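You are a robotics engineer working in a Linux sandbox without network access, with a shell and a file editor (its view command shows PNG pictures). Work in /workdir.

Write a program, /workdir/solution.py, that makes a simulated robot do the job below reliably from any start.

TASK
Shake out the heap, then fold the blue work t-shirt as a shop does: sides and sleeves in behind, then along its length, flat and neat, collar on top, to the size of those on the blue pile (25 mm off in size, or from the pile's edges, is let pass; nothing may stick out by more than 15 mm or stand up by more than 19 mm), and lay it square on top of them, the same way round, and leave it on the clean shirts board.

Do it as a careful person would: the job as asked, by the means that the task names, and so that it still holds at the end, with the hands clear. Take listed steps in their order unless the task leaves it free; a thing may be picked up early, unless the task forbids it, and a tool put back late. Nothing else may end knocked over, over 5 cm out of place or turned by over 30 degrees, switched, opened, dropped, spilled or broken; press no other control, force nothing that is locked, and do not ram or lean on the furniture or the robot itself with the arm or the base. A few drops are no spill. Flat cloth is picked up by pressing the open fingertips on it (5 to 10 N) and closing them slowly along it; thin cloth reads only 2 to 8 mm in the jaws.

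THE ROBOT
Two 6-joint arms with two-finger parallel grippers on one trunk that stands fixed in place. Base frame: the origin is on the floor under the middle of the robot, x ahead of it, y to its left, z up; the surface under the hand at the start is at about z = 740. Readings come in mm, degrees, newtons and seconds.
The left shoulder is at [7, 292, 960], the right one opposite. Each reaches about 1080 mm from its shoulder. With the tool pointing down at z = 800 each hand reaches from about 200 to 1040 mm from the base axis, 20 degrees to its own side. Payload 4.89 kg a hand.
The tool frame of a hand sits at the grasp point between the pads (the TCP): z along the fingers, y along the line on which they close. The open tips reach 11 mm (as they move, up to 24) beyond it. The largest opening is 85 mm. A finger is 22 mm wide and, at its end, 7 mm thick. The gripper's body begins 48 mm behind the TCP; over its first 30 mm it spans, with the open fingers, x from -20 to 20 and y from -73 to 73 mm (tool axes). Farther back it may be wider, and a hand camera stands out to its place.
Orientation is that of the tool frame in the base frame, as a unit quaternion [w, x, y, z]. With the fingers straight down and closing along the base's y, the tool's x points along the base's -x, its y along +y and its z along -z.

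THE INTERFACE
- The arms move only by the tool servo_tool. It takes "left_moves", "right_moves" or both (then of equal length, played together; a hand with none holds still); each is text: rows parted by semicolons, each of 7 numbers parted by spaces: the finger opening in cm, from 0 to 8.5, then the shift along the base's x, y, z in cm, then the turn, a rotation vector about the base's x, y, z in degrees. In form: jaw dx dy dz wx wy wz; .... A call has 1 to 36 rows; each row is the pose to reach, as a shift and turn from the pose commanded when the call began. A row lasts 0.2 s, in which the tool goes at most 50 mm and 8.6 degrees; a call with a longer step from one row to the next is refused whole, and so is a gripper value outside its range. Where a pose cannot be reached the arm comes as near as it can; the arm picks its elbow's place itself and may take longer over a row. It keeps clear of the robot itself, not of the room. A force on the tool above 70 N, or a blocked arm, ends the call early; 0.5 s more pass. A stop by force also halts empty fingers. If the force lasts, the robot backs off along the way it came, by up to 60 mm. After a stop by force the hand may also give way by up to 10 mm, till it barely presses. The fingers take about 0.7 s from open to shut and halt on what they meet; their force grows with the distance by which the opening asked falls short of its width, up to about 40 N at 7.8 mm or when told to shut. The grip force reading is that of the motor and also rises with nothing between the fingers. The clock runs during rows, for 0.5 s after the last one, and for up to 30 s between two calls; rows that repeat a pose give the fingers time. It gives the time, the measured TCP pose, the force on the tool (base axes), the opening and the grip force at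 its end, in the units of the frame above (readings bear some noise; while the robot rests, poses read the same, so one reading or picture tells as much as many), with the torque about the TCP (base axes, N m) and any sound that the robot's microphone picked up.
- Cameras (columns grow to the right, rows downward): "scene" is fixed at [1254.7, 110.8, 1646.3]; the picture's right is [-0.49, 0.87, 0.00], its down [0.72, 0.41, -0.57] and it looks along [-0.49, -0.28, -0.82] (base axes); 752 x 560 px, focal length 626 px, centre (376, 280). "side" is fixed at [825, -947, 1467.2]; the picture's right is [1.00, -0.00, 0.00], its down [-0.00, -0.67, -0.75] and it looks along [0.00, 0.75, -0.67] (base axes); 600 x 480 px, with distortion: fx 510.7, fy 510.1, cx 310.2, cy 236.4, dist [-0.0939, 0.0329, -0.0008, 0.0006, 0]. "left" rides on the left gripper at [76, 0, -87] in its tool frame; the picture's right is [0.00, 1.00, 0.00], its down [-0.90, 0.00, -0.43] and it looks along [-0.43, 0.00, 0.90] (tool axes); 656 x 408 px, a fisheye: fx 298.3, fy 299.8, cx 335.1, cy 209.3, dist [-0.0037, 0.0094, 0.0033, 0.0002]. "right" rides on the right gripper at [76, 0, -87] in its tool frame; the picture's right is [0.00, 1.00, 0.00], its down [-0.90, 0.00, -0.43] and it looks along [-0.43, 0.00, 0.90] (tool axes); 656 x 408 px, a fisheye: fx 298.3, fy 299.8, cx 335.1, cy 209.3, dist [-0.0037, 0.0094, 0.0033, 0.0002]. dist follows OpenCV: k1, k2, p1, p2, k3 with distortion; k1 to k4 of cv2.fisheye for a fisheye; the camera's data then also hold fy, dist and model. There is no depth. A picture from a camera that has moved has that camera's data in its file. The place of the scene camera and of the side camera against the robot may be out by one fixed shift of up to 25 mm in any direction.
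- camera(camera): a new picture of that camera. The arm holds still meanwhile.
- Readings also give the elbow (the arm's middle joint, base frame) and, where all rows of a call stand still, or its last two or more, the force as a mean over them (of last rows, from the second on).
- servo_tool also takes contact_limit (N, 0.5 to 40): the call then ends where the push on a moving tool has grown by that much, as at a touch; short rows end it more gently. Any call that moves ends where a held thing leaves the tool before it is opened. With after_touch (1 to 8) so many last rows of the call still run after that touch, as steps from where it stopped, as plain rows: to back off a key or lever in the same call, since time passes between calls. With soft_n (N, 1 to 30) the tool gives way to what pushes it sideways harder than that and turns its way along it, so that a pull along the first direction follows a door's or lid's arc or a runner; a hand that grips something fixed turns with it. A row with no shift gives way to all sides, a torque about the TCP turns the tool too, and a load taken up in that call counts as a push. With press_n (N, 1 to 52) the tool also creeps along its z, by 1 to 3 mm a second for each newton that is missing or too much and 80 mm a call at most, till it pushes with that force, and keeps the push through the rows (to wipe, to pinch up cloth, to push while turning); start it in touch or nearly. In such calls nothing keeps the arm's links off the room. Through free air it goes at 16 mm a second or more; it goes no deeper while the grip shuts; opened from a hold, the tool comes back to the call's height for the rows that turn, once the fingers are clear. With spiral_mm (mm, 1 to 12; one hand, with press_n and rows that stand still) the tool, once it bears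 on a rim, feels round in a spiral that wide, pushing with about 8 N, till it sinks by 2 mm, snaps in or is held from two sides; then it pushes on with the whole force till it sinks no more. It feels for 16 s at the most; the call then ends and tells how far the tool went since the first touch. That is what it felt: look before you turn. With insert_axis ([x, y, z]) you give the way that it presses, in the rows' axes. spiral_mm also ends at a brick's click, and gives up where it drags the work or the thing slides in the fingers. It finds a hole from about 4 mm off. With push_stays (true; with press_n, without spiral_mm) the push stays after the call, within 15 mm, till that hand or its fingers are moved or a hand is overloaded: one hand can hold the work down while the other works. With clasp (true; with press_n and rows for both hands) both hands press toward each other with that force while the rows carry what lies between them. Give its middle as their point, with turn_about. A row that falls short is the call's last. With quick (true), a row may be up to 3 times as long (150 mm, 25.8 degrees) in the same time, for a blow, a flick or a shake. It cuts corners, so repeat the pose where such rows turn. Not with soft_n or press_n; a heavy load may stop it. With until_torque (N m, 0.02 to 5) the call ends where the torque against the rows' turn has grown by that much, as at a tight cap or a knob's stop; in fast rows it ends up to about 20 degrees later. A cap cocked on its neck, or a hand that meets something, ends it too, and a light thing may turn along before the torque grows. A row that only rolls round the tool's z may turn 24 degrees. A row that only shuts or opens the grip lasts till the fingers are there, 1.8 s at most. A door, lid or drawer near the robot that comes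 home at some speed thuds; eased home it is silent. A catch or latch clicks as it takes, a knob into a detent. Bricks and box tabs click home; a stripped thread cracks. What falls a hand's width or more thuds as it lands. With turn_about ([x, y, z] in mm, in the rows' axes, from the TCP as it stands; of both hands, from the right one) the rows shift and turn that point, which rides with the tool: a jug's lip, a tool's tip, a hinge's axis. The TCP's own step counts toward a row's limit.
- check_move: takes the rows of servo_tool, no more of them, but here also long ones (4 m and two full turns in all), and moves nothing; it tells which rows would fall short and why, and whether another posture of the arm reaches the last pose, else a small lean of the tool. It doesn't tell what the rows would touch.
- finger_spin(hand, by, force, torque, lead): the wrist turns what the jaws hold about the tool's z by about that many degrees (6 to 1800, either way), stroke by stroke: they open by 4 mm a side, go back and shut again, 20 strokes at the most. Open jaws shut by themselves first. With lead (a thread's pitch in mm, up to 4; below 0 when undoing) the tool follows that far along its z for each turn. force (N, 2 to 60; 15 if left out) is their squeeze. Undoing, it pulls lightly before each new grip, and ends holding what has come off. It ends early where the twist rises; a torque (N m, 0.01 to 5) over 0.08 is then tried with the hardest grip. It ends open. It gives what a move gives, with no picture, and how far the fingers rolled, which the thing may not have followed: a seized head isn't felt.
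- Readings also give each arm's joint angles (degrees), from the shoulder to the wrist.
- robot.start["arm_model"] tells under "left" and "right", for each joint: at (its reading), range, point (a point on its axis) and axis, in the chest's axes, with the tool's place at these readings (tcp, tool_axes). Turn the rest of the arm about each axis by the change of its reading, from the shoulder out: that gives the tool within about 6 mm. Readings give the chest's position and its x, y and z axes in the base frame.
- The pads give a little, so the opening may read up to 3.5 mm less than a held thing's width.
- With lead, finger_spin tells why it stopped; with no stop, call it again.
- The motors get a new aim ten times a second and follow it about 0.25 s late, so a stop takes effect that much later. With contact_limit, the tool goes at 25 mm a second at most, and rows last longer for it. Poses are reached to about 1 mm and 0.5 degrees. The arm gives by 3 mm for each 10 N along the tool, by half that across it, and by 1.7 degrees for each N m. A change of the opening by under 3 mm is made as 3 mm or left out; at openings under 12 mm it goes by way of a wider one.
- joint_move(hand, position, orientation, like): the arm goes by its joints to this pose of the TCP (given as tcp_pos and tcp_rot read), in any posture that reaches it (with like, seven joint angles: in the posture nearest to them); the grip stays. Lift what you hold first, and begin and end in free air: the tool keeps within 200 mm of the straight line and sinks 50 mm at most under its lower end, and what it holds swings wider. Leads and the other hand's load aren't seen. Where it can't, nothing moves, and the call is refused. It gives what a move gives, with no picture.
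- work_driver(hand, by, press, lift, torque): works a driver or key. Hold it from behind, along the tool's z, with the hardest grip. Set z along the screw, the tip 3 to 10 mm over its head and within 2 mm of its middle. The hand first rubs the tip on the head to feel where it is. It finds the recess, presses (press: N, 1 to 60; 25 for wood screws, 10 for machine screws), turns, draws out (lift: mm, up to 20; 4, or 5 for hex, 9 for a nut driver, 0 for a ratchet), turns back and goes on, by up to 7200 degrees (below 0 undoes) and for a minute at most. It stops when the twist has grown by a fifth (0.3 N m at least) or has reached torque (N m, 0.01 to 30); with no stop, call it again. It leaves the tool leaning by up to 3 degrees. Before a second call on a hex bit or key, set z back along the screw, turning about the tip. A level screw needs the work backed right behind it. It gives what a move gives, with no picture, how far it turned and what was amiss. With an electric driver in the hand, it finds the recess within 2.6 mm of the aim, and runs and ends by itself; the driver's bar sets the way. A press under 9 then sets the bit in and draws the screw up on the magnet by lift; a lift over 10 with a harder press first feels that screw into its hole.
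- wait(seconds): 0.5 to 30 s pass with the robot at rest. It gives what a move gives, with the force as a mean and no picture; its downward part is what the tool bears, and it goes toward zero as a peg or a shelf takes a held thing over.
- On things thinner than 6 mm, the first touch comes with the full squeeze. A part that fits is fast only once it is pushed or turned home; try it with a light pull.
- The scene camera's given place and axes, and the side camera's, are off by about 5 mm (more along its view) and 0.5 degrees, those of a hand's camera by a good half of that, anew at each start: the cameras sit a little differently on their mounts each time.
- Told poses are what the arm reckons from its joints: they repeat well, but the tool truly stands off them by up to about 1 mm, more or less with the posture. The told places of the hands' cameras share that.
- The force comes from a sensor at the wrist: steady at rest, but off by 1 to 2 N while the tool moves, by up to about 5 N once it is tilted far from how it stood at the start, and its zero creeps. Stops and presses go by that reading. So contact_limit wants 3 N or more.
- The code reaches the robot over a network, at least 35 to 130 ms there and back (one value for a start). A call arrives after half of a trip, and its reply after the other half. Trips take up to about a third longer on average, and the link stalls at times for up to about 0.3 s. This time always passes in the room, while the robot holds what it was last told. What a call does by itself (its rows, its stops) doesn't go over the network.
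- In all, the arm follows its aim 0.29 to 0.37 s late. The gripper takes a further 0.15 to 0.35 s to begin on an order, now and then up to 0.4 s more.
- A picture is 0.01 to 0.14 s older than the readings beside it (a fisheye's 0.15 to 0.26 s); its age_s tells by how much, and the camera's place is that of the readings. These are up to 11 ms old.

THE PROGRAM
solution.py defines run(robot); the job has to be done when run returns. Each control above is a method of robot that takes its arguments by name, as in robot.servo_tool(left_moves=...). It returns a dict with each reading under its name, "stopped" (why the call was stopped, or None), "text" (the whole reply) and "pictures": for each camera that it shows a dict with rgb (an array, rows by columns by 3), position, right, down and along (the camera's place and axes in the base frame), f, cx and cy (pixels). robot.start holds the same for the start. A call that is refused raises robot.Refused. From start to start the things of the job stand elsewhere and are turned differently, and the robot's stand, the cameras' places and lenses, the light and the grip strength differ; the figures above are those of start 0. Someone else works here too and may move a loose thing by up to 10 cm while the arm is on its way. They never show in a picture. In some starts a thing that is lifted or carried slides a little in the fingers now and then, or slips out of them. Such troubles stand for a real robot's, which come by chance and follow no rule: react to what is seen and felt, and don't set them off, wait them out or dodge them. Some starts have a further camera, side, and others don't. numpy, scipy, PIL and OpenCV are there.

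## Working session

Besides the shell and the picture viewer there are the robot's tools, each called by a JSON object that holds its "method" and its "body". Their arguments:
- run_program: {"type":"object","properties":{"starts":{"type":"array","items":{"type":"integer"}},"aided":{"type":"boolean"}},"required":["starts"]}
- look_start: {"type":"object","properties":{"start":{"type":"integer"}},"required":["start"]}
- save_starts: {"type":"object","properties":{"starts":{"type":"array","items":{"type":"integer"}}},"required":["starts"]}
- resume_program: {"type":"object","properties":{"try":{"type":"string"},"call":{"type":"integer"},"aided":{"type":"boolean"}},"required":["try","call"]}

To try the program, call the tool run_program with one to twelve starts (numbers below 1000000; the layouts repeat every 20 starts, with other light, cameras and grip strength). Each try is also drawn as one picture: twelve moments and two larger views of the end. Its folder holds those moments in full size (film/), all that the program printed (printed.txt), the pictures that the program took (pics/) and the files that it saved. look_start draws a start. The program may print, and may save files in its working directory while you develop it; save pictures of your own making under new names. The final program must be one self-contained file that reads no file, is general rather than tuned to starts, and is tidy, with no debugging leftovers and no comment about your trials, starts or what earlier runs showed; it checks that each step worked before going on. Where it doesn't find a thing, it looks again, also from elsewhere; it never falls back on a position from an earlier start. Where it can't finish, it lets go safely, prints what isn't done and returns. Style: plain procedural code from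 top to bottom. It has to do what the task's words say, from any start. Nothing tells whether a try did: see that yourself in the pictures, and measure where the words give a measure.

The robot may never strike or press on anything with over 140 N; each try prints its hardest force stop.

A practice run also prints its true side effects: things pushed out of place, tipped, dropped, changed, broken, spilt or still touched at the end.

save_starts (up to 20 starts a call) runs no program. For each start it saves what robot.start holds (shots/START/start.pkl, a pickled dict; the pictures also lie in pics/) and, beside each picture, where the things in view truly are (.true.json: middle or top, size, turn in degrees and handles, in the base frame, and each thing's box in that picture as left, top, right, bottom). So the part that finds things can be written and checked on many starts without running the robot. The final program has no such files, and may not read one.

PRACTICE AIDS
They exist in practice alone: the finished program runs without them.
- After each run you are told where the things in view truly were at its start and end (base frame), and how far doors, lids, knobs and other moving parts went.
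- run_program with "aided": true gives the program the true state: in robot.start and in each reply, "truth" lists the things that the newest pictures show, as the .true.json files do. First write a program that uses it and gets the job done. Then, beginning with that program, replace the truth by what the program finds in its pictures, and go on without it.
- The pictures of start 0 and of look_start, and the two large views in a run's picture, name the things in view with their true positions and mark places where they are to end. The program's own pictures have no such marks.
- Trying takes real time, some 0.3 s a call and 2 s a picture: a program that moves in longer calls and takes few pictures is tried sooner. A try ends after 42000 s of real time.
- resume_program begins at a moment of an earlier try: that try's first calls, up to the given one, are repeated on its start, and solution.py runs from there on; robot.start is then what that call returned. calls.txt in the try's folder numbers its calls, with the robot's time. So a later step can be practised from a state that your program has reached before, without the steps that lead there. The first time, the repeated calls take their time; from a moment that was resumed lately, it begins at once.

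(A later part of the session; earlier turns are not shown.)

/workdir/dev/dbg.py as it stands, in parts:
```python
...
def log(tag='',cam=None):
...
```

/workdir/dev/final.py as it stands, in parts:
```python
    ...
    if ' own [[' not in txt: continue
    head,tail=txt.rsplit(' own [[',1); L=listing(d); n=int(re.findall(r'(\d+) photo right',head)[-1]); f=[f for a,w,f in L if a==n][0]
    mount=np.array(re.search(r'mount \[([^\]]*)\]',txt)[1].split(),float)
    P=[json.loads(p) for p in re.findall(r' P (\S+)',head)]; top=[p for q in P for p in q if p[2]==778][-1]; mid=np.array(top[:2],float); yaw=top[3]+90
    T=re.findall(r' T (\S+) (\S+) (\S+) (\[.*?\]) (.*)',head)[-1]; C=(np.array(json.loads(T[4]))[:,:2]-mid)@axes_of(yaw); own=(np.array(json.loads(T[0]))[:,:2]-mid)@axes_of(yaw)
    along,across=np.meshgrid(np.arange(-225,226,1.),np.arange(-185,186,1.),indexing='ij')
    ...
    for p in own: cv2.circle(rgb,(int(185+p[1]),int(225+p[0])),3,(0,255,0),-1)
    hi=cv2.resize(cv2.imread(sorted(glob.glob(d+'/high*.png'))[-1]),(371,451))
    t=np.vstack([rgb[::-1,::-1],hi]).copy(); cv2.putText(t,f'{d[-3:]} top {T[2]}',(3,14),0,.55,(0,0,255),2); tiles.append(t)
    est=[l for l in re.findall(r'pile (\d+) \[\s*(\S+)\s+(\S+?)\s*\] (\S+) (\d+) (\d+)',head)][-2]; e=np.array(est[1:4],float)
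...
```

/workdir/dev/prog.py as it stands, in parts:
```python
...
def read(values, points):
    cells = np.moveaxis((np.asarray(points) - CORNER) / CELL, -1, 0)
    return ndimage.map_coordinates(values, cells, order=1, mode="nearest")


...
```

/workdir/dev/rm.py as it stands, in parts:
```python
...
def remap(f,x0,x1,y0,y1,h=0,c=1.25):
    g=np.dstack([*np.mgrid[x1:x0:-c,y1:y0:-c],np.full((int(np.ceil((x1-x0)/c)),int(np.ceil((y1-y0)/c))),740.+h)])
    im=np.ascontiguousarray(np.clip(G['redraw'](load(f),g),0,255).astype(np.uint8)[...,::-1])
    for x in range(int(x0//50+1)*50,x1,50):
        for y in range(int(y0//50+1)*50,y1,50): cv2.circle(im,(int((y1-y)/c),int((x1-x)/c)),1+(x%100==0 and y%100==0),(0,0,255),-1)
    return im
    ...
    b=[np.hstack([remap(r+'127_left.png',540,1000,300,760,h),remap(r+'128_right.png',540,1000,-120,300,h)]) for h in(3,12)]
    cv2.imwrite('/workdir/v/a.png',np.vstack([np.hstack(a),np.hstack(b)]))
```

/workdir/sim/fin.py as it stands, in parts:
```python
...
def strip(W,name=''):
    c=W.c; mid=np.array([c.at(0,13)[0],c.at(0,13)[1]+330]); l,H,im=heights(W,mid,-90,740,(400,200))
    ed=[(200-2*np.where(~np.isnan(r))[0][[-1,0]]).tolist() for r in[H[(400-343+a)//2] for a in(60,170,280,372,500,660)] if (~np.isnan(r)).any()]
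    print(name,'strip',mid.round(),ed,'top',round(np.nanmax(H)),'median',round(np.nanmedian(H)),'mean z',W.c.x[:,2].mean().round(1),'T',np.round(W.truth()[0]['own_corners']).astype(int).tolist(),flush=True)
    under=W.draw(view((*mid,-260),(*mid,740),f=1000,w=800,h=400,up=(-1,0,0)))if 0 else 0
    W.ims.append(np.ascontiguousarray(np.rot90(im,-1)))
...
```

```bash
cd /workdir; cat > dev/seq.py <<'E'
"""seq.py RUN: the sequence of states of each try"""
import glob,re,sys
for d in sorted(glob.glob(f'/workdir/runs/{sys.argv[1]}_*')):
    out=[]; ce=''
    for l in open(d+'/log.txt'):
        m=re.match(r'\s+collar \[.*\] error (\S+)',l)
        if m: ce=f' e{float(m[1]):.1f}'
        m=re.match(r'\s+area (\d+)\S* front (\w)',l)
        if m: out.append(f"[{int(m[1])//1000}k{m[2]}{ce}]"); ce=''
        m=re.match(r'\s+length (\d+)',l)
        if m: out.append('L'+m[1])
        m=re.search(r'flaw (\d+)',l)
        if m: out.append('f'+m[1])
        if 'SETBACK' in l: out.append('SB('+l.split('SETBACK')[1].strip()[:22]+')')
        if 'g span' in l: out.append('FOLD'+l.split()[-1])
        if 'upend>shake' in l: out.append('up')
        if 'pinch_near_corner>pinch>move' in l: out.append('near')
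        m=re.match(r'\s*\d+ \[\s*(\d+)s t=(\S+)\]',l)
        if m: last=m.groups()
    k=int(d.split('start')[1]); print(d[-3:],'B' if k%20 in(1,5,6,7,8,9,15,18,19) else 'A',last,' '.join(out))
E
python3 dev/seq.py 016
```

```text
280 A ('9503', '411.0') [44kF] L427 L719 [224kT e1.4] SB(the left hand lost the) L723 [212kT e1.1] [284kF e1.4] f12 [297kT e1.6] f6 FOLD622
281 B ('8239', '390.0') [52kF] L395 L702 [218kF e1.1] up [268kT e1.1] f21 [295kF e1.8] f4 [295kT e1.4] f5 FOLD617
282 A ('11106', '524.8') [46kF] L421 L711 [232kT e1.7] [295kF e2.2] f9 SB(the right hand lost th) L708 [171kT] near L739 [238kF e1.5] up [273kT e1.2] f7 [303kF e2.3] f1 [298kT e2.3] f10 FOLD603
283 A ('10444', '444.0') [45kF] L418 SB(the left hand lost the) [37kF] L664 L701 [151kF] near L778 [211kF e0.6] up [273kT e1.1] f33 [295kF e1.5] f14 [295kT e1.6] f13 FOLD608
284 A ('11763', '555.0') [44kF] L423 L706 [222kT e1.2] [285kF e1.9] f10 [294kT e1.6] f0 FOLD620 SB(forced strip) [177kT] near L634 [166kF] near L737 [202kF e3.8] near L716 [213kT e1.1] [269kF e1.4] f14 [295kT e2.4] f2 FOLD622
285 B ('7247', '337.8') [50kF] L391 L729 [226kF e1.3] up [262kT e1.6] f10 [296kF e2.3] f9 [286kT e2.3] f16 FOLD591
287 B ('8435', '401.4') [53kF] L395 L712 [212kF e0.9] up [277kT e1.9] f10 [302kF e2.3] f1 [297kT e1.4] f8 FOLD607
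288 B ('7866', '373.8') [52kF] L388 L721 [216kF e0.9] up [281kT e1.6] f11 [298kF e2.2] f5 [296kT e2.5] f11 FOLD605
290 A ('14483', '788.0') [45kF] L426 L706 [226kT e1.1] [286kF e1.8] f14 [295kT e1.8] f4 FOLD619 SB(forced stack) [57kF] L518 L640 [151kF] near L695 [191kT] near L679 [158kF] near L677 [194kF] near L659 [179kF] near L683 [188kF] near L685
291 A ('7748', '361.6') [44kF] L421 L697 SB(the right hand lost th) L722 [240kT e1.5] [283kF e2.6] f12 [299kT e2.4] f7 FOLD611
295 B ('7899', '335.4') [54kF] L389 L722 [231kF e0.7] up [280kT e1.4] f18 [300kF e2.1] f1 [300kT e1.3] f1 FOLD613
299 B ('7629', '391.7') [53kF] L386 L721 [220kF e0.9] up [277kT e2.3] f7 [297kF e1.1] f2 [303kT e2.0] f1 FOLD622
```

```bash
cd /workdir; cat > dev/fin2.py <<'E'
"""fin2.py RUN: true final geometry from aided logs, with the last overhead map and height chart"""
import sys,re,glob,json,cv2,numpy as np
def ax(a): a=np.radians(a); return np.array([[np.cos(a),-np.sin(a)],[np.sin(a),np.cos(a)]])
tiles=[]
for d in sorted(glob.glob(f'/workdir/runs/{sys.argv[1]}_*')):
    txt=open(d+'/log.txt').read()
    if ' own [[' not in txt: continue
    head,tail=txt.rsplit(' own [[',1)
    P=[json.loads(p) for p in re.findall(r' P (\S+)',head)]; top=[p for q in P for p in q if p[2]==778][-1]; mid=np.array(top[:2],float); yaw=top[3]+90
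    T=re.findall(r' T (\S+) (\S+) (\S+) (\[.*?\]) (.*)',head)[-1]; C=(np.array(json.loads(T[4]))[:,:2]-mid)@ax(yaw); O=np.array(json.loads(T[0])); own=(O[:,:2]-mid)@ax(yaw)
    Tend=re.findall(r' T (\S+) (\S+) (\S+) ',txt)[-1]
    print(d[-3:],'top',T[2],Tend[2],'corners',C.round().astype(int).tolist(),'own',np.c_[own,O[:,2]].round().astype(int).tolist())
    print('     ',tail.split('\n')[0][4:],'|',[ (h.split()[-1].strip('].'),h.split()[1]) for h in re.findall(r'stack heights \[([^\]]*)\]',head)],re.findall(r'\] rim (\S+)',head)[-1],re.findall(r'pat \[([^\]]*)\]',head))
    n=int(re.findall(r'(\d+) photo right',head)[-1]); f=glob.glob(d+f'/map*_{n:03d}.png')[0]
    im=cv2.imread(f)[::-1,::-1]; along,across=np.meshgrid(np.arange(225,-226,-1.),np.arange(185,-186,-1.),indexing='ij')
    pl=(mid+np.dstack([along,across])@ax(yaw).T-(480,-760))/2.5
    t=cv2.remap(np.ascontiguousarray(im),np.float32(pl[...,1]),np.float32(pl[...,0]),cv2.INTER_CUBIC)
    cv2.rectangle(t,(185-143,225-186),(185+143,225+186),(0,255,0),1)
    for p in C: cv2.circle(t,(int(185-p[1]),int(225-p[0])),3,(0,0,255),-1)
    for p in own: cv2.circle(t,(int(185-p[1]),int(225-p[0])),3,(255,255,255),-1)
    hi=cv2.resize(cv2.imread([h for h in sorted(glob.glob(d+'/high*.png'))][-1]),(371,451))
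    t=np.vstack([t,hi]).copy(); cv2.putText(t,f'{d[-3:]} top {T[2]}',(3,18),0,.7,(0,0,255),2); tiles.append(cv2.resize(t,None,fx=.75,fy=.75,interpolation=cv2.INTER_AREA))
tiles+=[np.zeros_like(tiles[0])]*(-len(tiles)%6)
cv2.imwrite('/workdir/v/a.png',np.vstack([np.hstack(tiles[i:i+6]) for i in range(0,len(tiles),6)]))
E
python3 dev/fin2.py 016
```

```text
280 top 821.0 821.0 corners [[158, 116], [-176, 117], [-179, -128], [163, -161]] own [[120, 42, 795], [115, -10, 798], [54, 68, 799], [75, -67, 803], [175, -56, 790]]
      rim [-183. -156.] [191. 135.] outline [-3.4 -7.3 -0.8] | [('85', '71.'), ('83', '71.'), ('83', '71.'), ('81', '71.')] 35.0 ['-109.  -17.', '-56.  49.', '-121.  -74.']
281 top 821.0 821.0 corners [[168, 131], [-173, 136], [-176, -135], [174, -134]] own [[101, 33, 795], [117, -32, 797], [47, 51, 797], [84, -63, 808], [185, -26, 790]]
      rim [-188. -143.] [195. 142.] outline [-4.8 -0.2  0.2] | [('81', '67.'), ('77', '67.')] 31.0 ['-107.  132.']
282 top 827.0 827.0 corners [[157, 130], [-175, 139], [-176, -143], [143, -158]] own [[119, 52, 795], [99, -68, 808], [38, 30, 793], [54, -73, 804], [173, -17, 790]]
      rim [-182. -154.] [184. 149.] outline [-1.6 -4.9 -0.5] | [('94', '76.'), ('92', '74.'), ('88', '76.'), ('88', '74.')] 40.0 ['-117.  -44.', '-120.   99.', '-96. -77.']
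283 top 829.0 829.0 corners [[153, 138], [-188, 127], [-187, -138], [171, -109]] own [[97, 28, 796], [100, -23, 799], [35, 51, 797], [59, -64, 810], [169, -9, 790]]
      rim [-190. -141.] [179. 142.] outline [-10.   -0.6   1.5] | [('87', '75.')] 41.0 []
284 top 822.0 821.0 corners [[148, 147], [-178, 136], [-180, -129], [169, -118]] own [[104, 33, 796], [109, -22, 797], [45, 74, 801], [69, -58, 815], [170, -8, 790]]
      rim [-188. -137.] [182. 148.] outline [-6.4  4.2  1.1] | [('81', '69.'), ('77', '69.')] 33.0 ['-129.   89.']
285 top 823.0 823.0 corners [[159, 127], [-182, 127], [-167, -145], [140, -155]] own [[119, 60, 795], [135, -63, 799], [44, 33, 793], [65, -77, 807], [180, -17, 790]]
      rim [-183. -152.] [186. 139.] outline [-4.3 -2.5 -0.9] | [('81', '63.'), ('75', '63.')] 29.0 ['-112.   60.']
287 top 824.0 824.0 corners [[151, 116], [-178, 126], [-180, -139], [165, -135]] own [[111, 62, 794], [118, -61, 798], [38, 28, 795], [58, -86, 812], [167, -40, 790]]
      rim [-188. -160.] [181. 134.] outline [ -9.1 -10.8  -0.9] | [('93', '77.'), ('87', '75.'), ('85', '75.')] 39.0 ['-131.   45.', '-31. 105.']
288 top 821.0 821.0 corners [[152, 135], [-183, 125], [-170, -137], [178, -113]] own [[101, 51, 795], [117, -33, 797], [42, 52, 797], [72, -68, 812], [173, -18, 790]]
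      rim [-187. -137.] [188. 142.] outline [-5.4  2.   0.9] | [('87', '75.'), ('83', '73.'), ('81', '73.')] 35.0 ['-116.   86.', '-19. 121.']
290 top 828.0 1396.0 corners [[154, 137], [-176, 138], [-173, -138], [166, -143]] own [[102, 31, 795], [119, -24, 798], [62, 52, 799], [71, -45, 811], [174, -21, 790]]
      rim [-187. -147.] [184. 141.] outline [-7.3 -2.  -0.6] | [('91', '73.'), ('87', '71.'), ('85', '71.'), ('85', '71.')] 37.0 ['-113.  104.', '-116.  102.', '-101.  114.']
291 top 823.0 823.0 corners [[154, 138], [-180, 128], [-172, -140], [168, -128]] own [[114, 65, 794], [123, -39, 797], [57, 40, 793], [64, -35, 813], [173, -9, 790]]
      rim [-184. -146.] [184. 146.] outline [-2.  -1.8 -0.1] | [('81', '67.'), ('83', '67.'), ('81', '67.'), ('79', '67.')] 31.0 ['-35. 123.', '-107.  129.', '-85. 119.']
295 top 825.0 825.0 corners [[151, 144], [-185, 134], [-180, -135], [163, -114]] own [[106, 58, 794], [103, -31, 807], [44, 57, 803], [58, -62, 812], [170, -1, 790]]
      rim [-189. -138.] [183. 151.] outline [-9.1  5.7  1. ] | [('91', '77.'), ('87', '77.')] 41.0 ['-183.  113.']
299 top 831.0 831.0 corners [[158, 135], [-178, 129], [-178, -131], [166, -116]] own [[105, 25, 794], [114, -25, 798], [58, 58, 801], [68, -54, 808], [175, -11, 790]]
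      rim [-193. -140.] [187. 140.] outline [-11.1  -0.8   0.4] | [('97', '77.'), ('89', '77.')] 43.0 ['-116.  102.']
```

View /workdir/v/a.png

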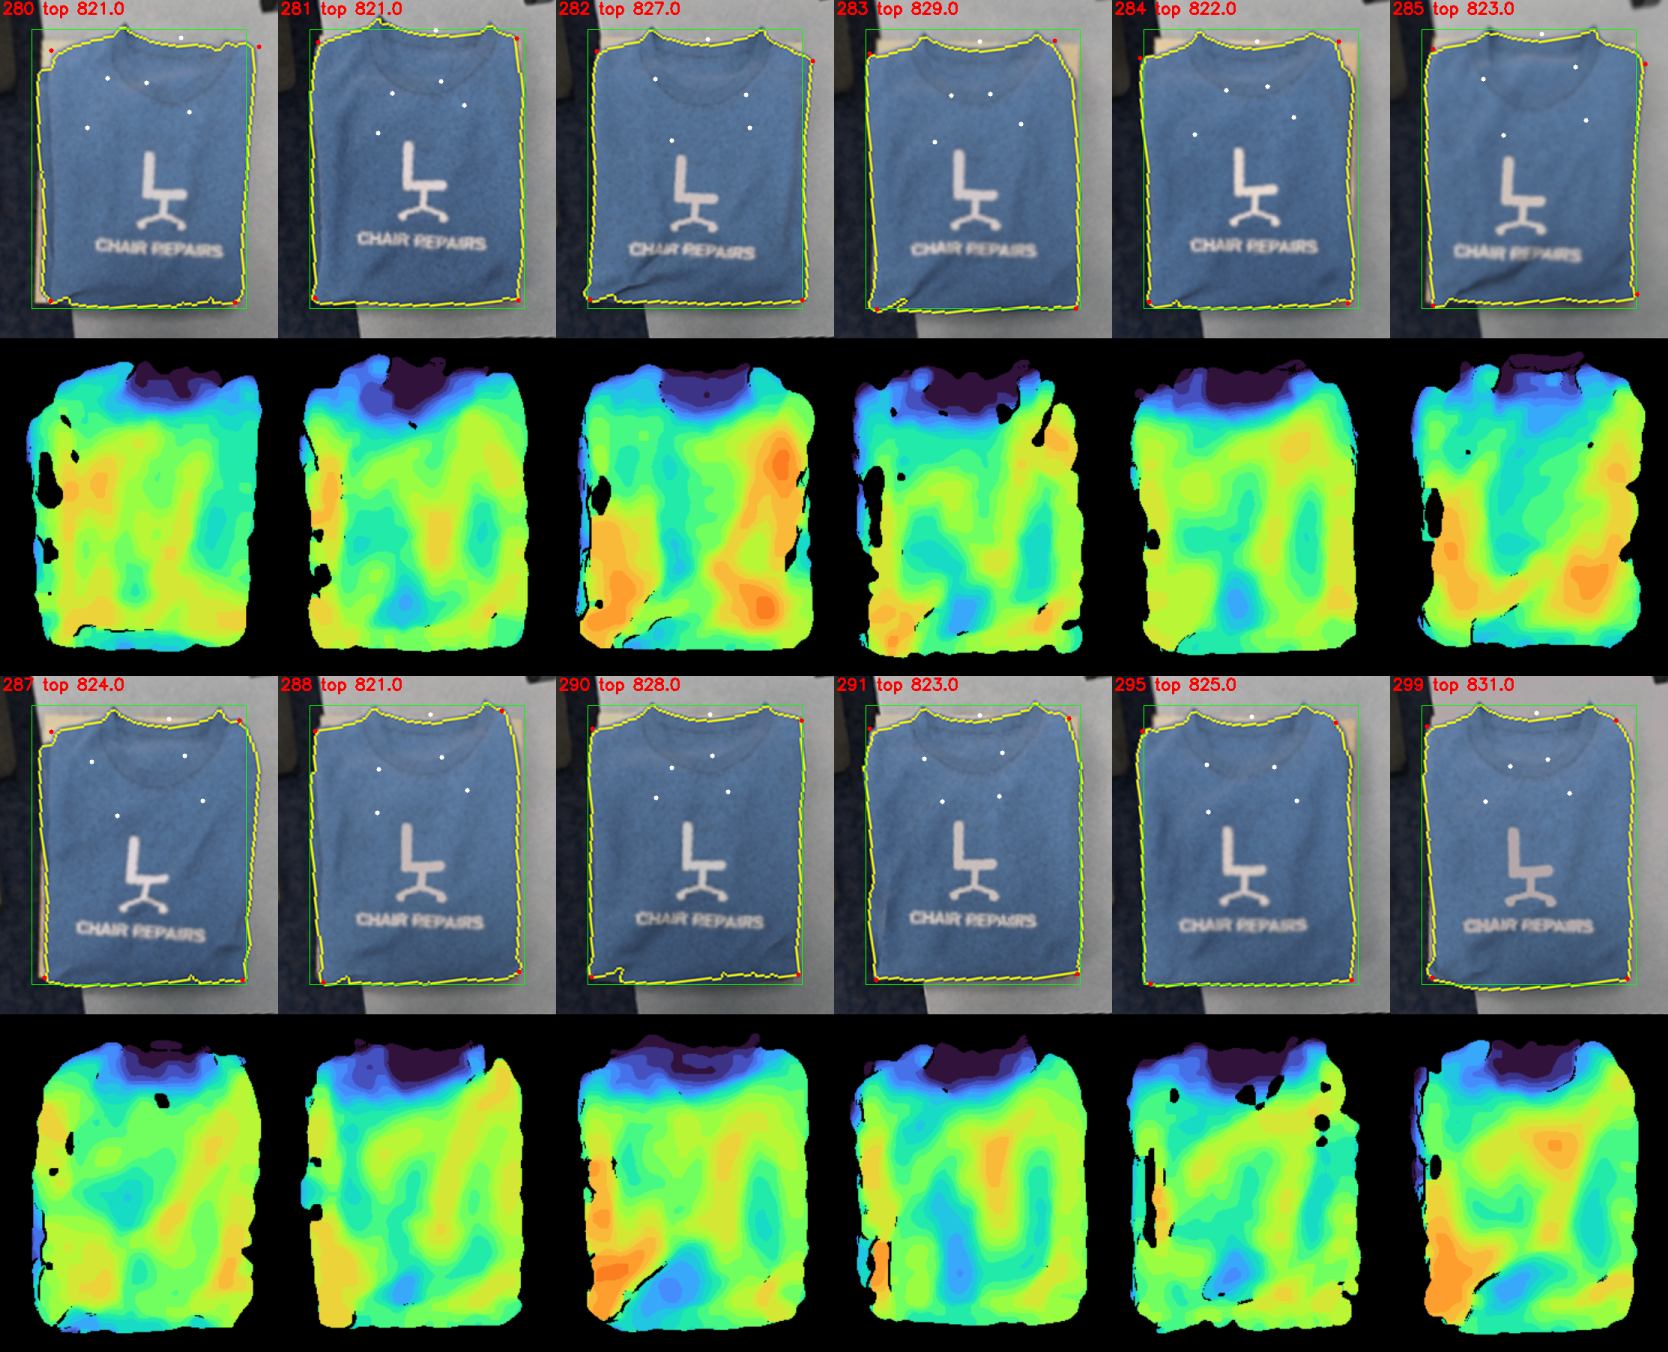

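```bash
cd /workdir; ls; ls runs | tail -20; wc -l dev/prog.py; sed -n 1,420p dev/prog.py
```

```text
dev
pics
runs
shots
sim
solution.py
start0
v
015_start269
015_start271
015_start272
015_start273
015_start274
015_start276
015_start277
015_start278
016_start280
016_start281
016_start282
016_start283
016_start284
016_start285
016_start287
016_start288
016_start290
016_start291
016_start295
016_start299
1232 dev/prog.py
"""Shake out a heaped t-shirt, fold it as a shop does and lay it on the folded pile.

Lengths are in mm and angles in degrees, all in the base frame.
"""
from types import SimpleNamespace

import cv2
import numpy as np
from scipy import ndimage
from scipy.optimize import least_squares
from scipy.spatial.transform import Rotation

HANDS = ("left", "right")
SIDE = {"left": 1, "right": -1}
OTHER = {"left": "right", "right": "left"}
X, Y, Z = np.eye(3)
TABLE = 740.0

# The arms: first joint, reach of upper arm and forearm, fingertips beyond the TCP.
BASE = {hand: np.array([60.0, 420.0 * SIDE[hand], 960.0]) for hand in HANDS}
REACH = 805.0
TIP = 24.0
DOWN = np.diag([-1.0, 1.0, -1.0])

# The cut of the shirt, as (across from its middle, down from the collar).
OUTLINE = np.array([(0, 13), (25, 11.5), (45, 8), (60, 4), (75, -5), (90, 8), (110, 18), (210, 62)])
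HALF_HEM, SHIRT_LENGTH, DIAGONAL = 237.0, 688.0, 740.0
COLLAR_TIPS = 14.0     # too thin to show in a folded shirt's outline
BOARD = np.array([300.0, 390.0])

# With its sides folded in, the shirt is to lie in a lane with this heading from hem to collar,
# the fold across it at this y: both hands then reach all the way from there to the pile.
LANE_YAW, FOLD_Y = 82.0, 355.0
TAPER = 30.0           # the hem is folded narrower, so that it stays hidden under the chest

# Pictures are redrawn as maps of the table with this grid.
CELL = 2.5
CORNER = np.array([480.0, -760.0])
GRID = (CORNER + CELL * np.moveaxis(np.mgrid[:308, :608], 0, -1)).astype(np.float32)

PINCH = 36.0      # opening from which flat cloth is pinched; half of it ends up in the jaws
PATIENCE = 720.0  # seconds after which the shirt is not spread out anew

S = SimpleNamespace()   # the robot, its last reply and what has been measured so far


class Setback(Exception):
    """A step did not work out."""


class Slip(Setback):
    """A hand has lost the cloth."""


class Unseen(Setback):
    """The pictures do not show what is looked for."""


# ---------------------------------------------------------------- geometry

def vec(*values):
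    return np.array(values, float)


def unit(v):
    return v / max(np.linalg.norm(v), 1e-9)


def heading(angle):
    return vec(np.cos(np.radians(angle)), np.sin(np.radians(angle)))


def azimuth(v):
    return np.degrees(np.arctan2(v[1], v[0]))


def wrap(angle):
    return (angle + 180) % 360 - 180


def left_of(v):
    return vec(-v[1], v[0])


def axes_of(angle):
    """The directions along and across a heading, as columns."""
    return np.c_[heading(angle), left_of(heading(angle))]


def turn(x, y, z):
    return cv2.Rodrigues(np.radians(vec(x, y, z)))[0]


# ---------------------------------------------------------------- arms

def spot(x, y, height, az=0.0, lean=(0, 0), jaw=0.0):
    """A waypoint: the fingertips' place and height over the table, the heading across the
    jaws, the tool's lean towards x and y, and the opening."""
    return vec(x, y, height, az, lean[0], lean[1], jaw)


def changed(base, shift=(0, 0, 0), jaw=None):
    return np.r_[base[:3] + shift, base[3:6], base[6] if jaw is None else jaw]


def stretch(hand, tcp, axes):
    """How far upper arm and forearm have to reach for this tool pose."""
    z = axes[:, 2]
    wrist = tcp - 242 * z - BASE[hand]
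    offset = np.degrees(np.arcsin(134 / max(np.hypot(wrist[0], wrist[1]), 135)))
    out = heading(azimuth(wrist) + SIDE[hand] * offset)
    wrist = wrist - 100 * unit(vec(-z[2] * out[0], -z[2] * out[1], z[:2] @ out))
    return np.hypot(wrist[:2] @ out, wrist[2])


def leaning_pose(way, lean):
    axes = turn(lean[1], -lean[0], 0) @ turn(0, 0, way[3]) @ DOWN
    return way[:3] + TABLE * Z - TIP * axes[:, 2], axes


def needed_lean(hand, way, towards, most):
    """The least further lean in this direction with which the hand reaches the waypoint."""
    def reaches(angle):
        return stretch(hand, *leaning_pose(way, way[4:6] + angle * towards)) < REACH
    if reaches(0):
        return 0.0
    low, high = 0.0, most
    if not reaches(high):
        return None
    while high - low > 0.3:
        middle = (low + high) / 2
        low, high = (low, middle) if reaches(middle) else (middle, high)
    return high


def tool_pose(hand, way):
    """The pose for a waypoint: a far one is reached by leaning outward, or nearly reached."""
    outward = unit(way[:2] - BASE[hand][:2])
    most = max(np.interp(way[2], (0, 300, 900), (50, 80, 115)) - way[4:6] @ outward, 0)
    for short in range(0, 30, 2):
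        near = changed(way, np.r_[-short * outward, 0])
        lean = needed_lean(hand, near, outward, most)
        if lean is not None:
            return leaning_pose(near, way[4:6] + lean * outward)
    raise Setback(f"a place is out of the {hand} hand's reach")


def measured(hand):
    w, x, y, z = S.last[hand + "_tcp_rot"]
    return vec(*S.last[hand + "_tcp_pos"]), Rotation.from_quat([x, y, z, w]).as_matrix()


def here(hand):
    """The waypoint at which the hand stands."""
    tcp, axes = measured(hand)
    tips = tcp + TIP * axes[:, 2] - TABLE * Z
    lean = np.degrees(np.arccos(np.clip(-axes[2, 2], -1, 1))) * unit(axes[:2, 2])
    az = azimuth(-(turn(-lean[1], lean[0], 0) @ axes)[:, 0])
    outward = azimuth(tips - BASE[hand])
    return spot(*tips, outward + wrap(az - outward), lean, S.jaw[hand])


def holds(hand):
    return S.jaw[hand] == 0 and S.last[hand + "_width"] > 0.8


def check_hold(hands):
    for hand in hands:
        if not holds(hand):
            raise Slip(f"the {hand} hand lost the cloth")


def send(rows, **options):
    """Play rows of (opening, shift, turn) for one hand or both."""
    moves = {hand + "_moves": "; ".join(
        " ".join(f"{value:.3f}" for value in (row[0] / 10, *row[1:4] / 10, *row[4:]))
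        for row in np.array(rows[hand], float)) for hand in rows}
    try:
        S.last = S.robot.servo_tool(**moves, **options)
    except S.robot.Refused as refusal:
        note("REFUSED", refusal)  # DBG
        S.last = {**S.robot.wait(seconds=0.5), "stopped": "refused"}
    for hand in rows:
        S.jaw[hand] = rows[hand][-1][0]
    log(options)  # DBG
    stop = S.last["stopped"] or ""
    if "limit" in stop or "blocked" in stop:
        raise Setback("a hand met something hard")


def sample(paths, step):
    """Tool poses along the hands' paths, a row apart, and the leg that each belongs to."""
    spin = 8.3 if step <= 48 else min(24.0, step / 4)
    poses = {hand: [(*measured(hand), S.jaw[hand])] for hand in paths}
    start = {hand: here(hand) for hand in paths}
    legs = [0]
    for leg in range(max(map(len, paths.values()))):
        goal = {hand: path[min(leg, len(path) - 1)] for hand, path in paths.items()}
        span = max(max(np.linalg.norm((goal[hand] - start[hand])[:3]) / step,
                       np.linalg.norm((goal[hand] - start[hand])[3:6]) / spin) for hand in paths)
        count = max(1, int(np.ceil(span)))
        for share in np.arange(1, count + 1) / count:
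            aim = {hand: tool_pose(hand, start[hand] + share * (goal[hand] - start[hand]))
                   for hand in paths}
            jump = {hand: (aim[hand][0] - poses[hand][-1][0], np.degrees(
                cv2.Rodrigues(aim[hand][1] @ poses[hand][-1][1].T)[0].ravel())) for hand in paths}
            parts = max(1, *(int(np.ceil(max(np.linalg.norm(shift) / (49 if step <= 48 else 140),
                                             np.linalg.norm(angle) / (8.5 if step <= 48 else 25))))
                             for shift, angle in jump.values()))
            for hand, (shift, angle) in jump.items():
                tcp, axes, _ = poses[hand][-1]
                poses[hand] += [(tcp + shift * k / parts, turn(*angle * k / parts) @ axes,
                                 goal[hand][6]) for k in range(1, parts + 1)]
            legs += [leg] * parts
        start = goal
    return poses, legs


def move(step=45.0, rest=0, **paths):
    """Take the hands through their waypoints together, at `step` mm a row at most."""
    carrying = [hand for hand in HANDS if holds(hand) and not any(way[6] for way in paths.get(hand, ()))]
    for _ in range(5):
        poses, legs = sample(paths, step)
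        whole = len(legs) <= 37
        rows = {}
        for hand, ((tcp0, axes0, _), *ahead) in poses.items():
            ahead = (ahead + ahead[-1:] * rest)[:36]
            turns = Rotation.from_matrix([axes @ axes0.T for _, axes, _ in ahead])
            rows[hand] = [(jaw, *tcp - tcp0, *angle) for (tcp, _, jaw), angle
                          in zip(ahead, turns.as_rotvec(degrees=True))]
        send(rows, **({"quick": True} if step > 48 else {}))
        check_hold(carrying)
        off = sum(np.linalg.norm(vec(*(pose[0] for pose in poses[hand])) - measured(hand)[0], axis=1)
                  for hand in paths)
        if whole and off[-1] < 25 and not S.last["stopped"]:
            return
        leg = legs[min(int(off[:37].argmin()) + 1, len(legs) - 1)]
        paths = {hand: path[min(leg, len(path) - 1):] for hand, path in paths.items()}
    raise Setback("an arm did not get to its place")


def work_jaws(openings, **options):
    """Step each hand's fingers through its openings; the hair of a shift keeps each row short."""
    send({hand: [(opening, *0.6 * (k % 2 - 0.5) * measured(hand)[1][:, 0], 0, 0, 0)
                 for k, opening in enumerate(openings[hand])] for hand in openings}, **options)


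def shake(hands, depth):
    send({hand: [(0, 0, 0, -depth * low, 0, 0, 0) for low in (1, 0, 1, 0, 0, 0)] for hand in hands},
         quick=True)
    check_hold(hands)


def let_go(*hands, opening=40.0, back=45.0):
    """Open the fingers and draw them straight out of the cloth."""
    send({hand: [(opening, 0, 0, 0, 0, 0, 0)] + [(opening, *-back * share * measured(hand)[1][:, 2], 0, 0, 0)
                                                  for share in (0.25, 0.6, 1)] for hand in hands})


def pinch_spot(hand, place, az, opening=PINCH, tilt=0.0, level=0.0):
    """Both fingertips just over cloth at this level; the tool may only tilt across the jaws."""
    across = heading(az) * np.sign(heading(az) @ (place - BASE[hand][:2]))
    way = spot(*place, level + 4 - 0.0011 * opening ** 2, az, tilt * across, opening)
    lean = needed_lean(hand, changed(way, 20 * Z), across, 36 - tilt)
    if lean is None:
        raise Setback(f"the cloth is out of the {hand} hand's reach")
    tilt += lean
    return spot(*place, way[2] + 11 * abs(np.sin(np.radians(tilt))), az, tilt * across, opening)


def pinch(**grips):
    """Pinch flat cloth; each grip begins with a place and the heading of the ridge."""
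    down = {hand: pinch_spot(hand, *grip) for hand, grip in grips.items()}
    move(70, **{hand: [changed(way, up * Z) for up in (80, 30, 8, 0)] for hand, way in down.items()})
    for _ in range(2):
        steps = round(max(way[6] for way in down.values()) / 6) - 1
        work_jaws({hand: [way[6], *np.linspace(way[6], 13, steps)] for hand, way in down.items()}, press_n=7)
        send({hand: [(0, 0, 0, up, 0, 0, 0) for up in (-0.4, 0, -0.4, 0, 1, 2.2, 3.5)] for hand in down})
        down = {hand: way for hand, way in down.items() if not holds(hand)}
        if not down:
            return
        move(**{hand: [changed(way, 15 * Z, jaw=0), changed(way, 16 * Z), changed(way, 17 * Z),
                       changed(way, 18 * Z), way] for hand, way in down.items()})
    raise Setback("the fingers did not catch the cloth")


# ---------------------------------------------------------------- seeing

def redraw(picture, points):
    """The colours that a hand camera's picture has at these points of the room."""
    seen = (np.float32(points) - np.float32(picture["position"])) @ np.float32(picture["frame"]).T
    x, y, z = np.moveaxis(seen, -1, 0)
    radius = np.hypot(x, y) + 1e-6
    angle = np.arctan2(radius, z)
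    scale = angle * np.polyval(np.float32([*picture["dist"][::-1], 1]), angle * angle) / radius
    columns, rows = picture["cx"] + picture["f"] * x * scale, picture["cy"] + picture["fy"] * y * scale
    return np.float32(cv2.remap(np.ascontiguousarray(picture["rgb"]), np.float32(columns),
                                np.float32(rows), cv2.INTER_LINEAR))


def blur(values, radius):
    return cv2.GaussianBlur(values, (0, 0), radius)


def relative(rgb):
    """Colours taken relative to the bright, plain table or wall behind things."""
    some = rgb[::4, ::4].reshape(-1, 3)
    light = some.min(axis=1)
    return rgb / np.maximum(np.median(some[light >= 0.6 * np.percentile(light, 90)], axis=0), 1)


def colours(picture, height=0.0):
    """A picture as a map of the level plane at this height over the table."""
    return relative(redraw(picture, np.dstack([GRID, np.full(GRID.shape[:2], TABLE + height, np.float32)])))


def corrected(picture, error):
    """The picture with its camera set right for this error of its mount (mm, tenths of degrees)."""
    return {**picture, "position": picture["position"] + error[:3] @ picture["frame"],
            "frame": turn(*error[3:] / 10) @ picture["frame"]}


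def photo(hand):
    reply = S.robot.camera(camera=hand)
    log("photo " + hand, reply)  # DBG
    picture = reply["pictures"][hand]
    frame = vec(picture["right"], picture["down"], picture["along"])
    return corrected({**picture, "frame": frame}, S.mount[hand])


def blueness(tone):
    return (tone[..., 2] - tone[..., 0]) / (tone[..., 2] + tone[..., 0] + 0.1)


def cloth_in(tone):
    """Where the blue cloth is; the arms' light blue caps are brighter than it."""
    blue = blueness(tone) > 0.135
    caps = cv2.morphologyEx(np.uint8((blueness(tone) > 0.2) & (tone[..., 1] > 1.05)),
                            cv2.MORPH_OPEN, np.ones((5, 5), np.uint8))
    return blue & (cv2.dilate(caps, np.ones((15, 15), np.uint8)) == 0) & (tone[..., 2] > 0.2)


def patches(mask, least=4000.0):
    """The mask's connected patches with their holes filled, largest first."""
    mask = cv2.morphologyEx(np.uint8(mask), cv2.MORPH_OPEN, np.ones((3, 3), np.uint8))
    rims = cv2.findContours(mask, cv2.RETR_EXTERNAL, cv2.CHAIN_APPROX_NONE)[0]
    rims = sorted((rim for rim in rims if cv2.contourArea(rim) * CELL ** 2 > least),
                  key=cv2.contourArea, reverse=True)
    return [cv2.drawContours(np.zeros_like(mask), [rim], 0, 1, -1) > 0 for rim in rims]


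def area(mask):
    return np.count_nonzero(mask) * CELL ** 2


def rim_of(patch):
    rim = max(cv2.findContours(np.uint8(patch), cv2.RETR_EXTERNAL, cv2.CHAIN_APPROX_NONE)[0], key=len)
    return CORNER + CELL * rim[:, 0, ::-1]


def depth_map(patch):
    """How far inside the patch each cell lies; below zero outside."""
    inside, outside = (cv2.distanceTransform(np.uint8(part), cv2.DIST_L2, 5) for part in (patch, ~patch))
    return CELL * np.where(patch, inside - 0.5, 0.5 - outside)


def read(values, points):
    cells = np.moveaxis((np.asarray(points) - CORNER) / CELL, -1, 0)
    return ndimage.map_coordinates(values, cells, order=1, mode="nearest")


def mount_error(pictures, patch, level):
    """The error of a camera's mount that makes its views of the pile's top agree."""
    greys = [np.log(colours(picture, level).mean(axis=-1) + 0.04) for picture in pictures]
    greys = [np.uint8(np.clip(128 + 250 * (blur(grey, 1) - blur(grey, 12)), 0, 255)) for grey in greys]
    marks = cv2.goodFeaturesToTrack(greys[0], 25, 0.1, 6, mask=np.uint8(depth_map(patch) > 30))
    if marks is None:
        return np.zeros(6)
    rays = []
    for picture, grey in zip(pictures, greys):
        cells = cv2.calcOpticalFlowPyrLK(greys[0], grey, marks, None, winSize=(15, 15), maxLevel=1)[0]
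        ray = np.c_[CORNER + CELL * cells[:, 0, ::-1], np.full(len(cells), TABLE + level)] - picture["position"]
        rays.append(ray / np.linalg.norm(ray, axis=1, keepdims=True) @ picture["frame"].T)

    def misfit(error):
        views = [corrected(picture, error) for picture in pictures]
        eyes = vec(*(view["position"] for view in views))[:, None, :, None]
        ways = vec(*(ray @ view["frame"] for ray, view in zip(rays, views)))
        sideways = np.eye(3) - ways[..., None] * ways[..., None, :]
        places = np.linalg.solve(sideways.sum(axis=0), (sideways @ eyes).sum(axis=0))
        return np.r_[(sideways @ (places - eyes)).ravel(), error]

    fit = least_squares(misfit, np.zeros(6), loss="soft_l1", f_scale=1.5)
    note("mount", fit.x.round(1), np.abs(fit.fun[:-6]).mean().round(2), len(marks))  # DBG
    return fit.x if np.abs(fit.fun[:-6]).mean() < 0.6 and np.abs(fit.x).max() < 10 else np.zeros(6)


def weave(picture):
    """A picture of the cloth's fine grain, and of where there is lit cloth."""
    tone = relative(np.float32(picture["rgb"]))
    grey, soft = np.log(tone.mean(axis=-1) + 0.04), blur(tone, 1)
    cloth = ndimage.binary_fill_holes((blueness(soft) > 0.12) & (soft[..., 2] > 0.4))
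    cloth = cv2.erode(np.float32(cloth), np.ones((7, 7)))
    grain = np.tanh((blur(grey, 0.7) - blur(grey, 2.5)) / 0.015)
    return {**picture, "rgb": np.dstack([grain * cloth, cloth])}


def relief(pictures, middle, yaw, size, levels):
    """The unbroken cloth surface within a rectangle: its points, and at each of them the level
    at which the pictures agree. None if they agree on too little of it."""
    along, across = np.meshgrid(*(np.arange(-side / 2, side / 2, 1.5) for side in size), indexing="ij")
    plane = middle + along[..., None] * heading(yaw) + across[..., None] * left_of(heading(yaw))
    weaves = [weave(picture) for picture in pictures]
    agreement = []
    for level in levels:
        points = np.dstack([plane, np.full(along.shape, TABLE + level)])
        grain, cloth = np.moveaxis([redraw(picture, points) for picture in weaves], -1, 0)
        power = (grain ** 2).sum(axis=0)
        agreement.append(blur(grain.sum(axis=0) ** 2 - power, 5)
                         / (blur((cloth.sum(axis=0) - 1).clip(0) * power, 5) + 0.1))
```

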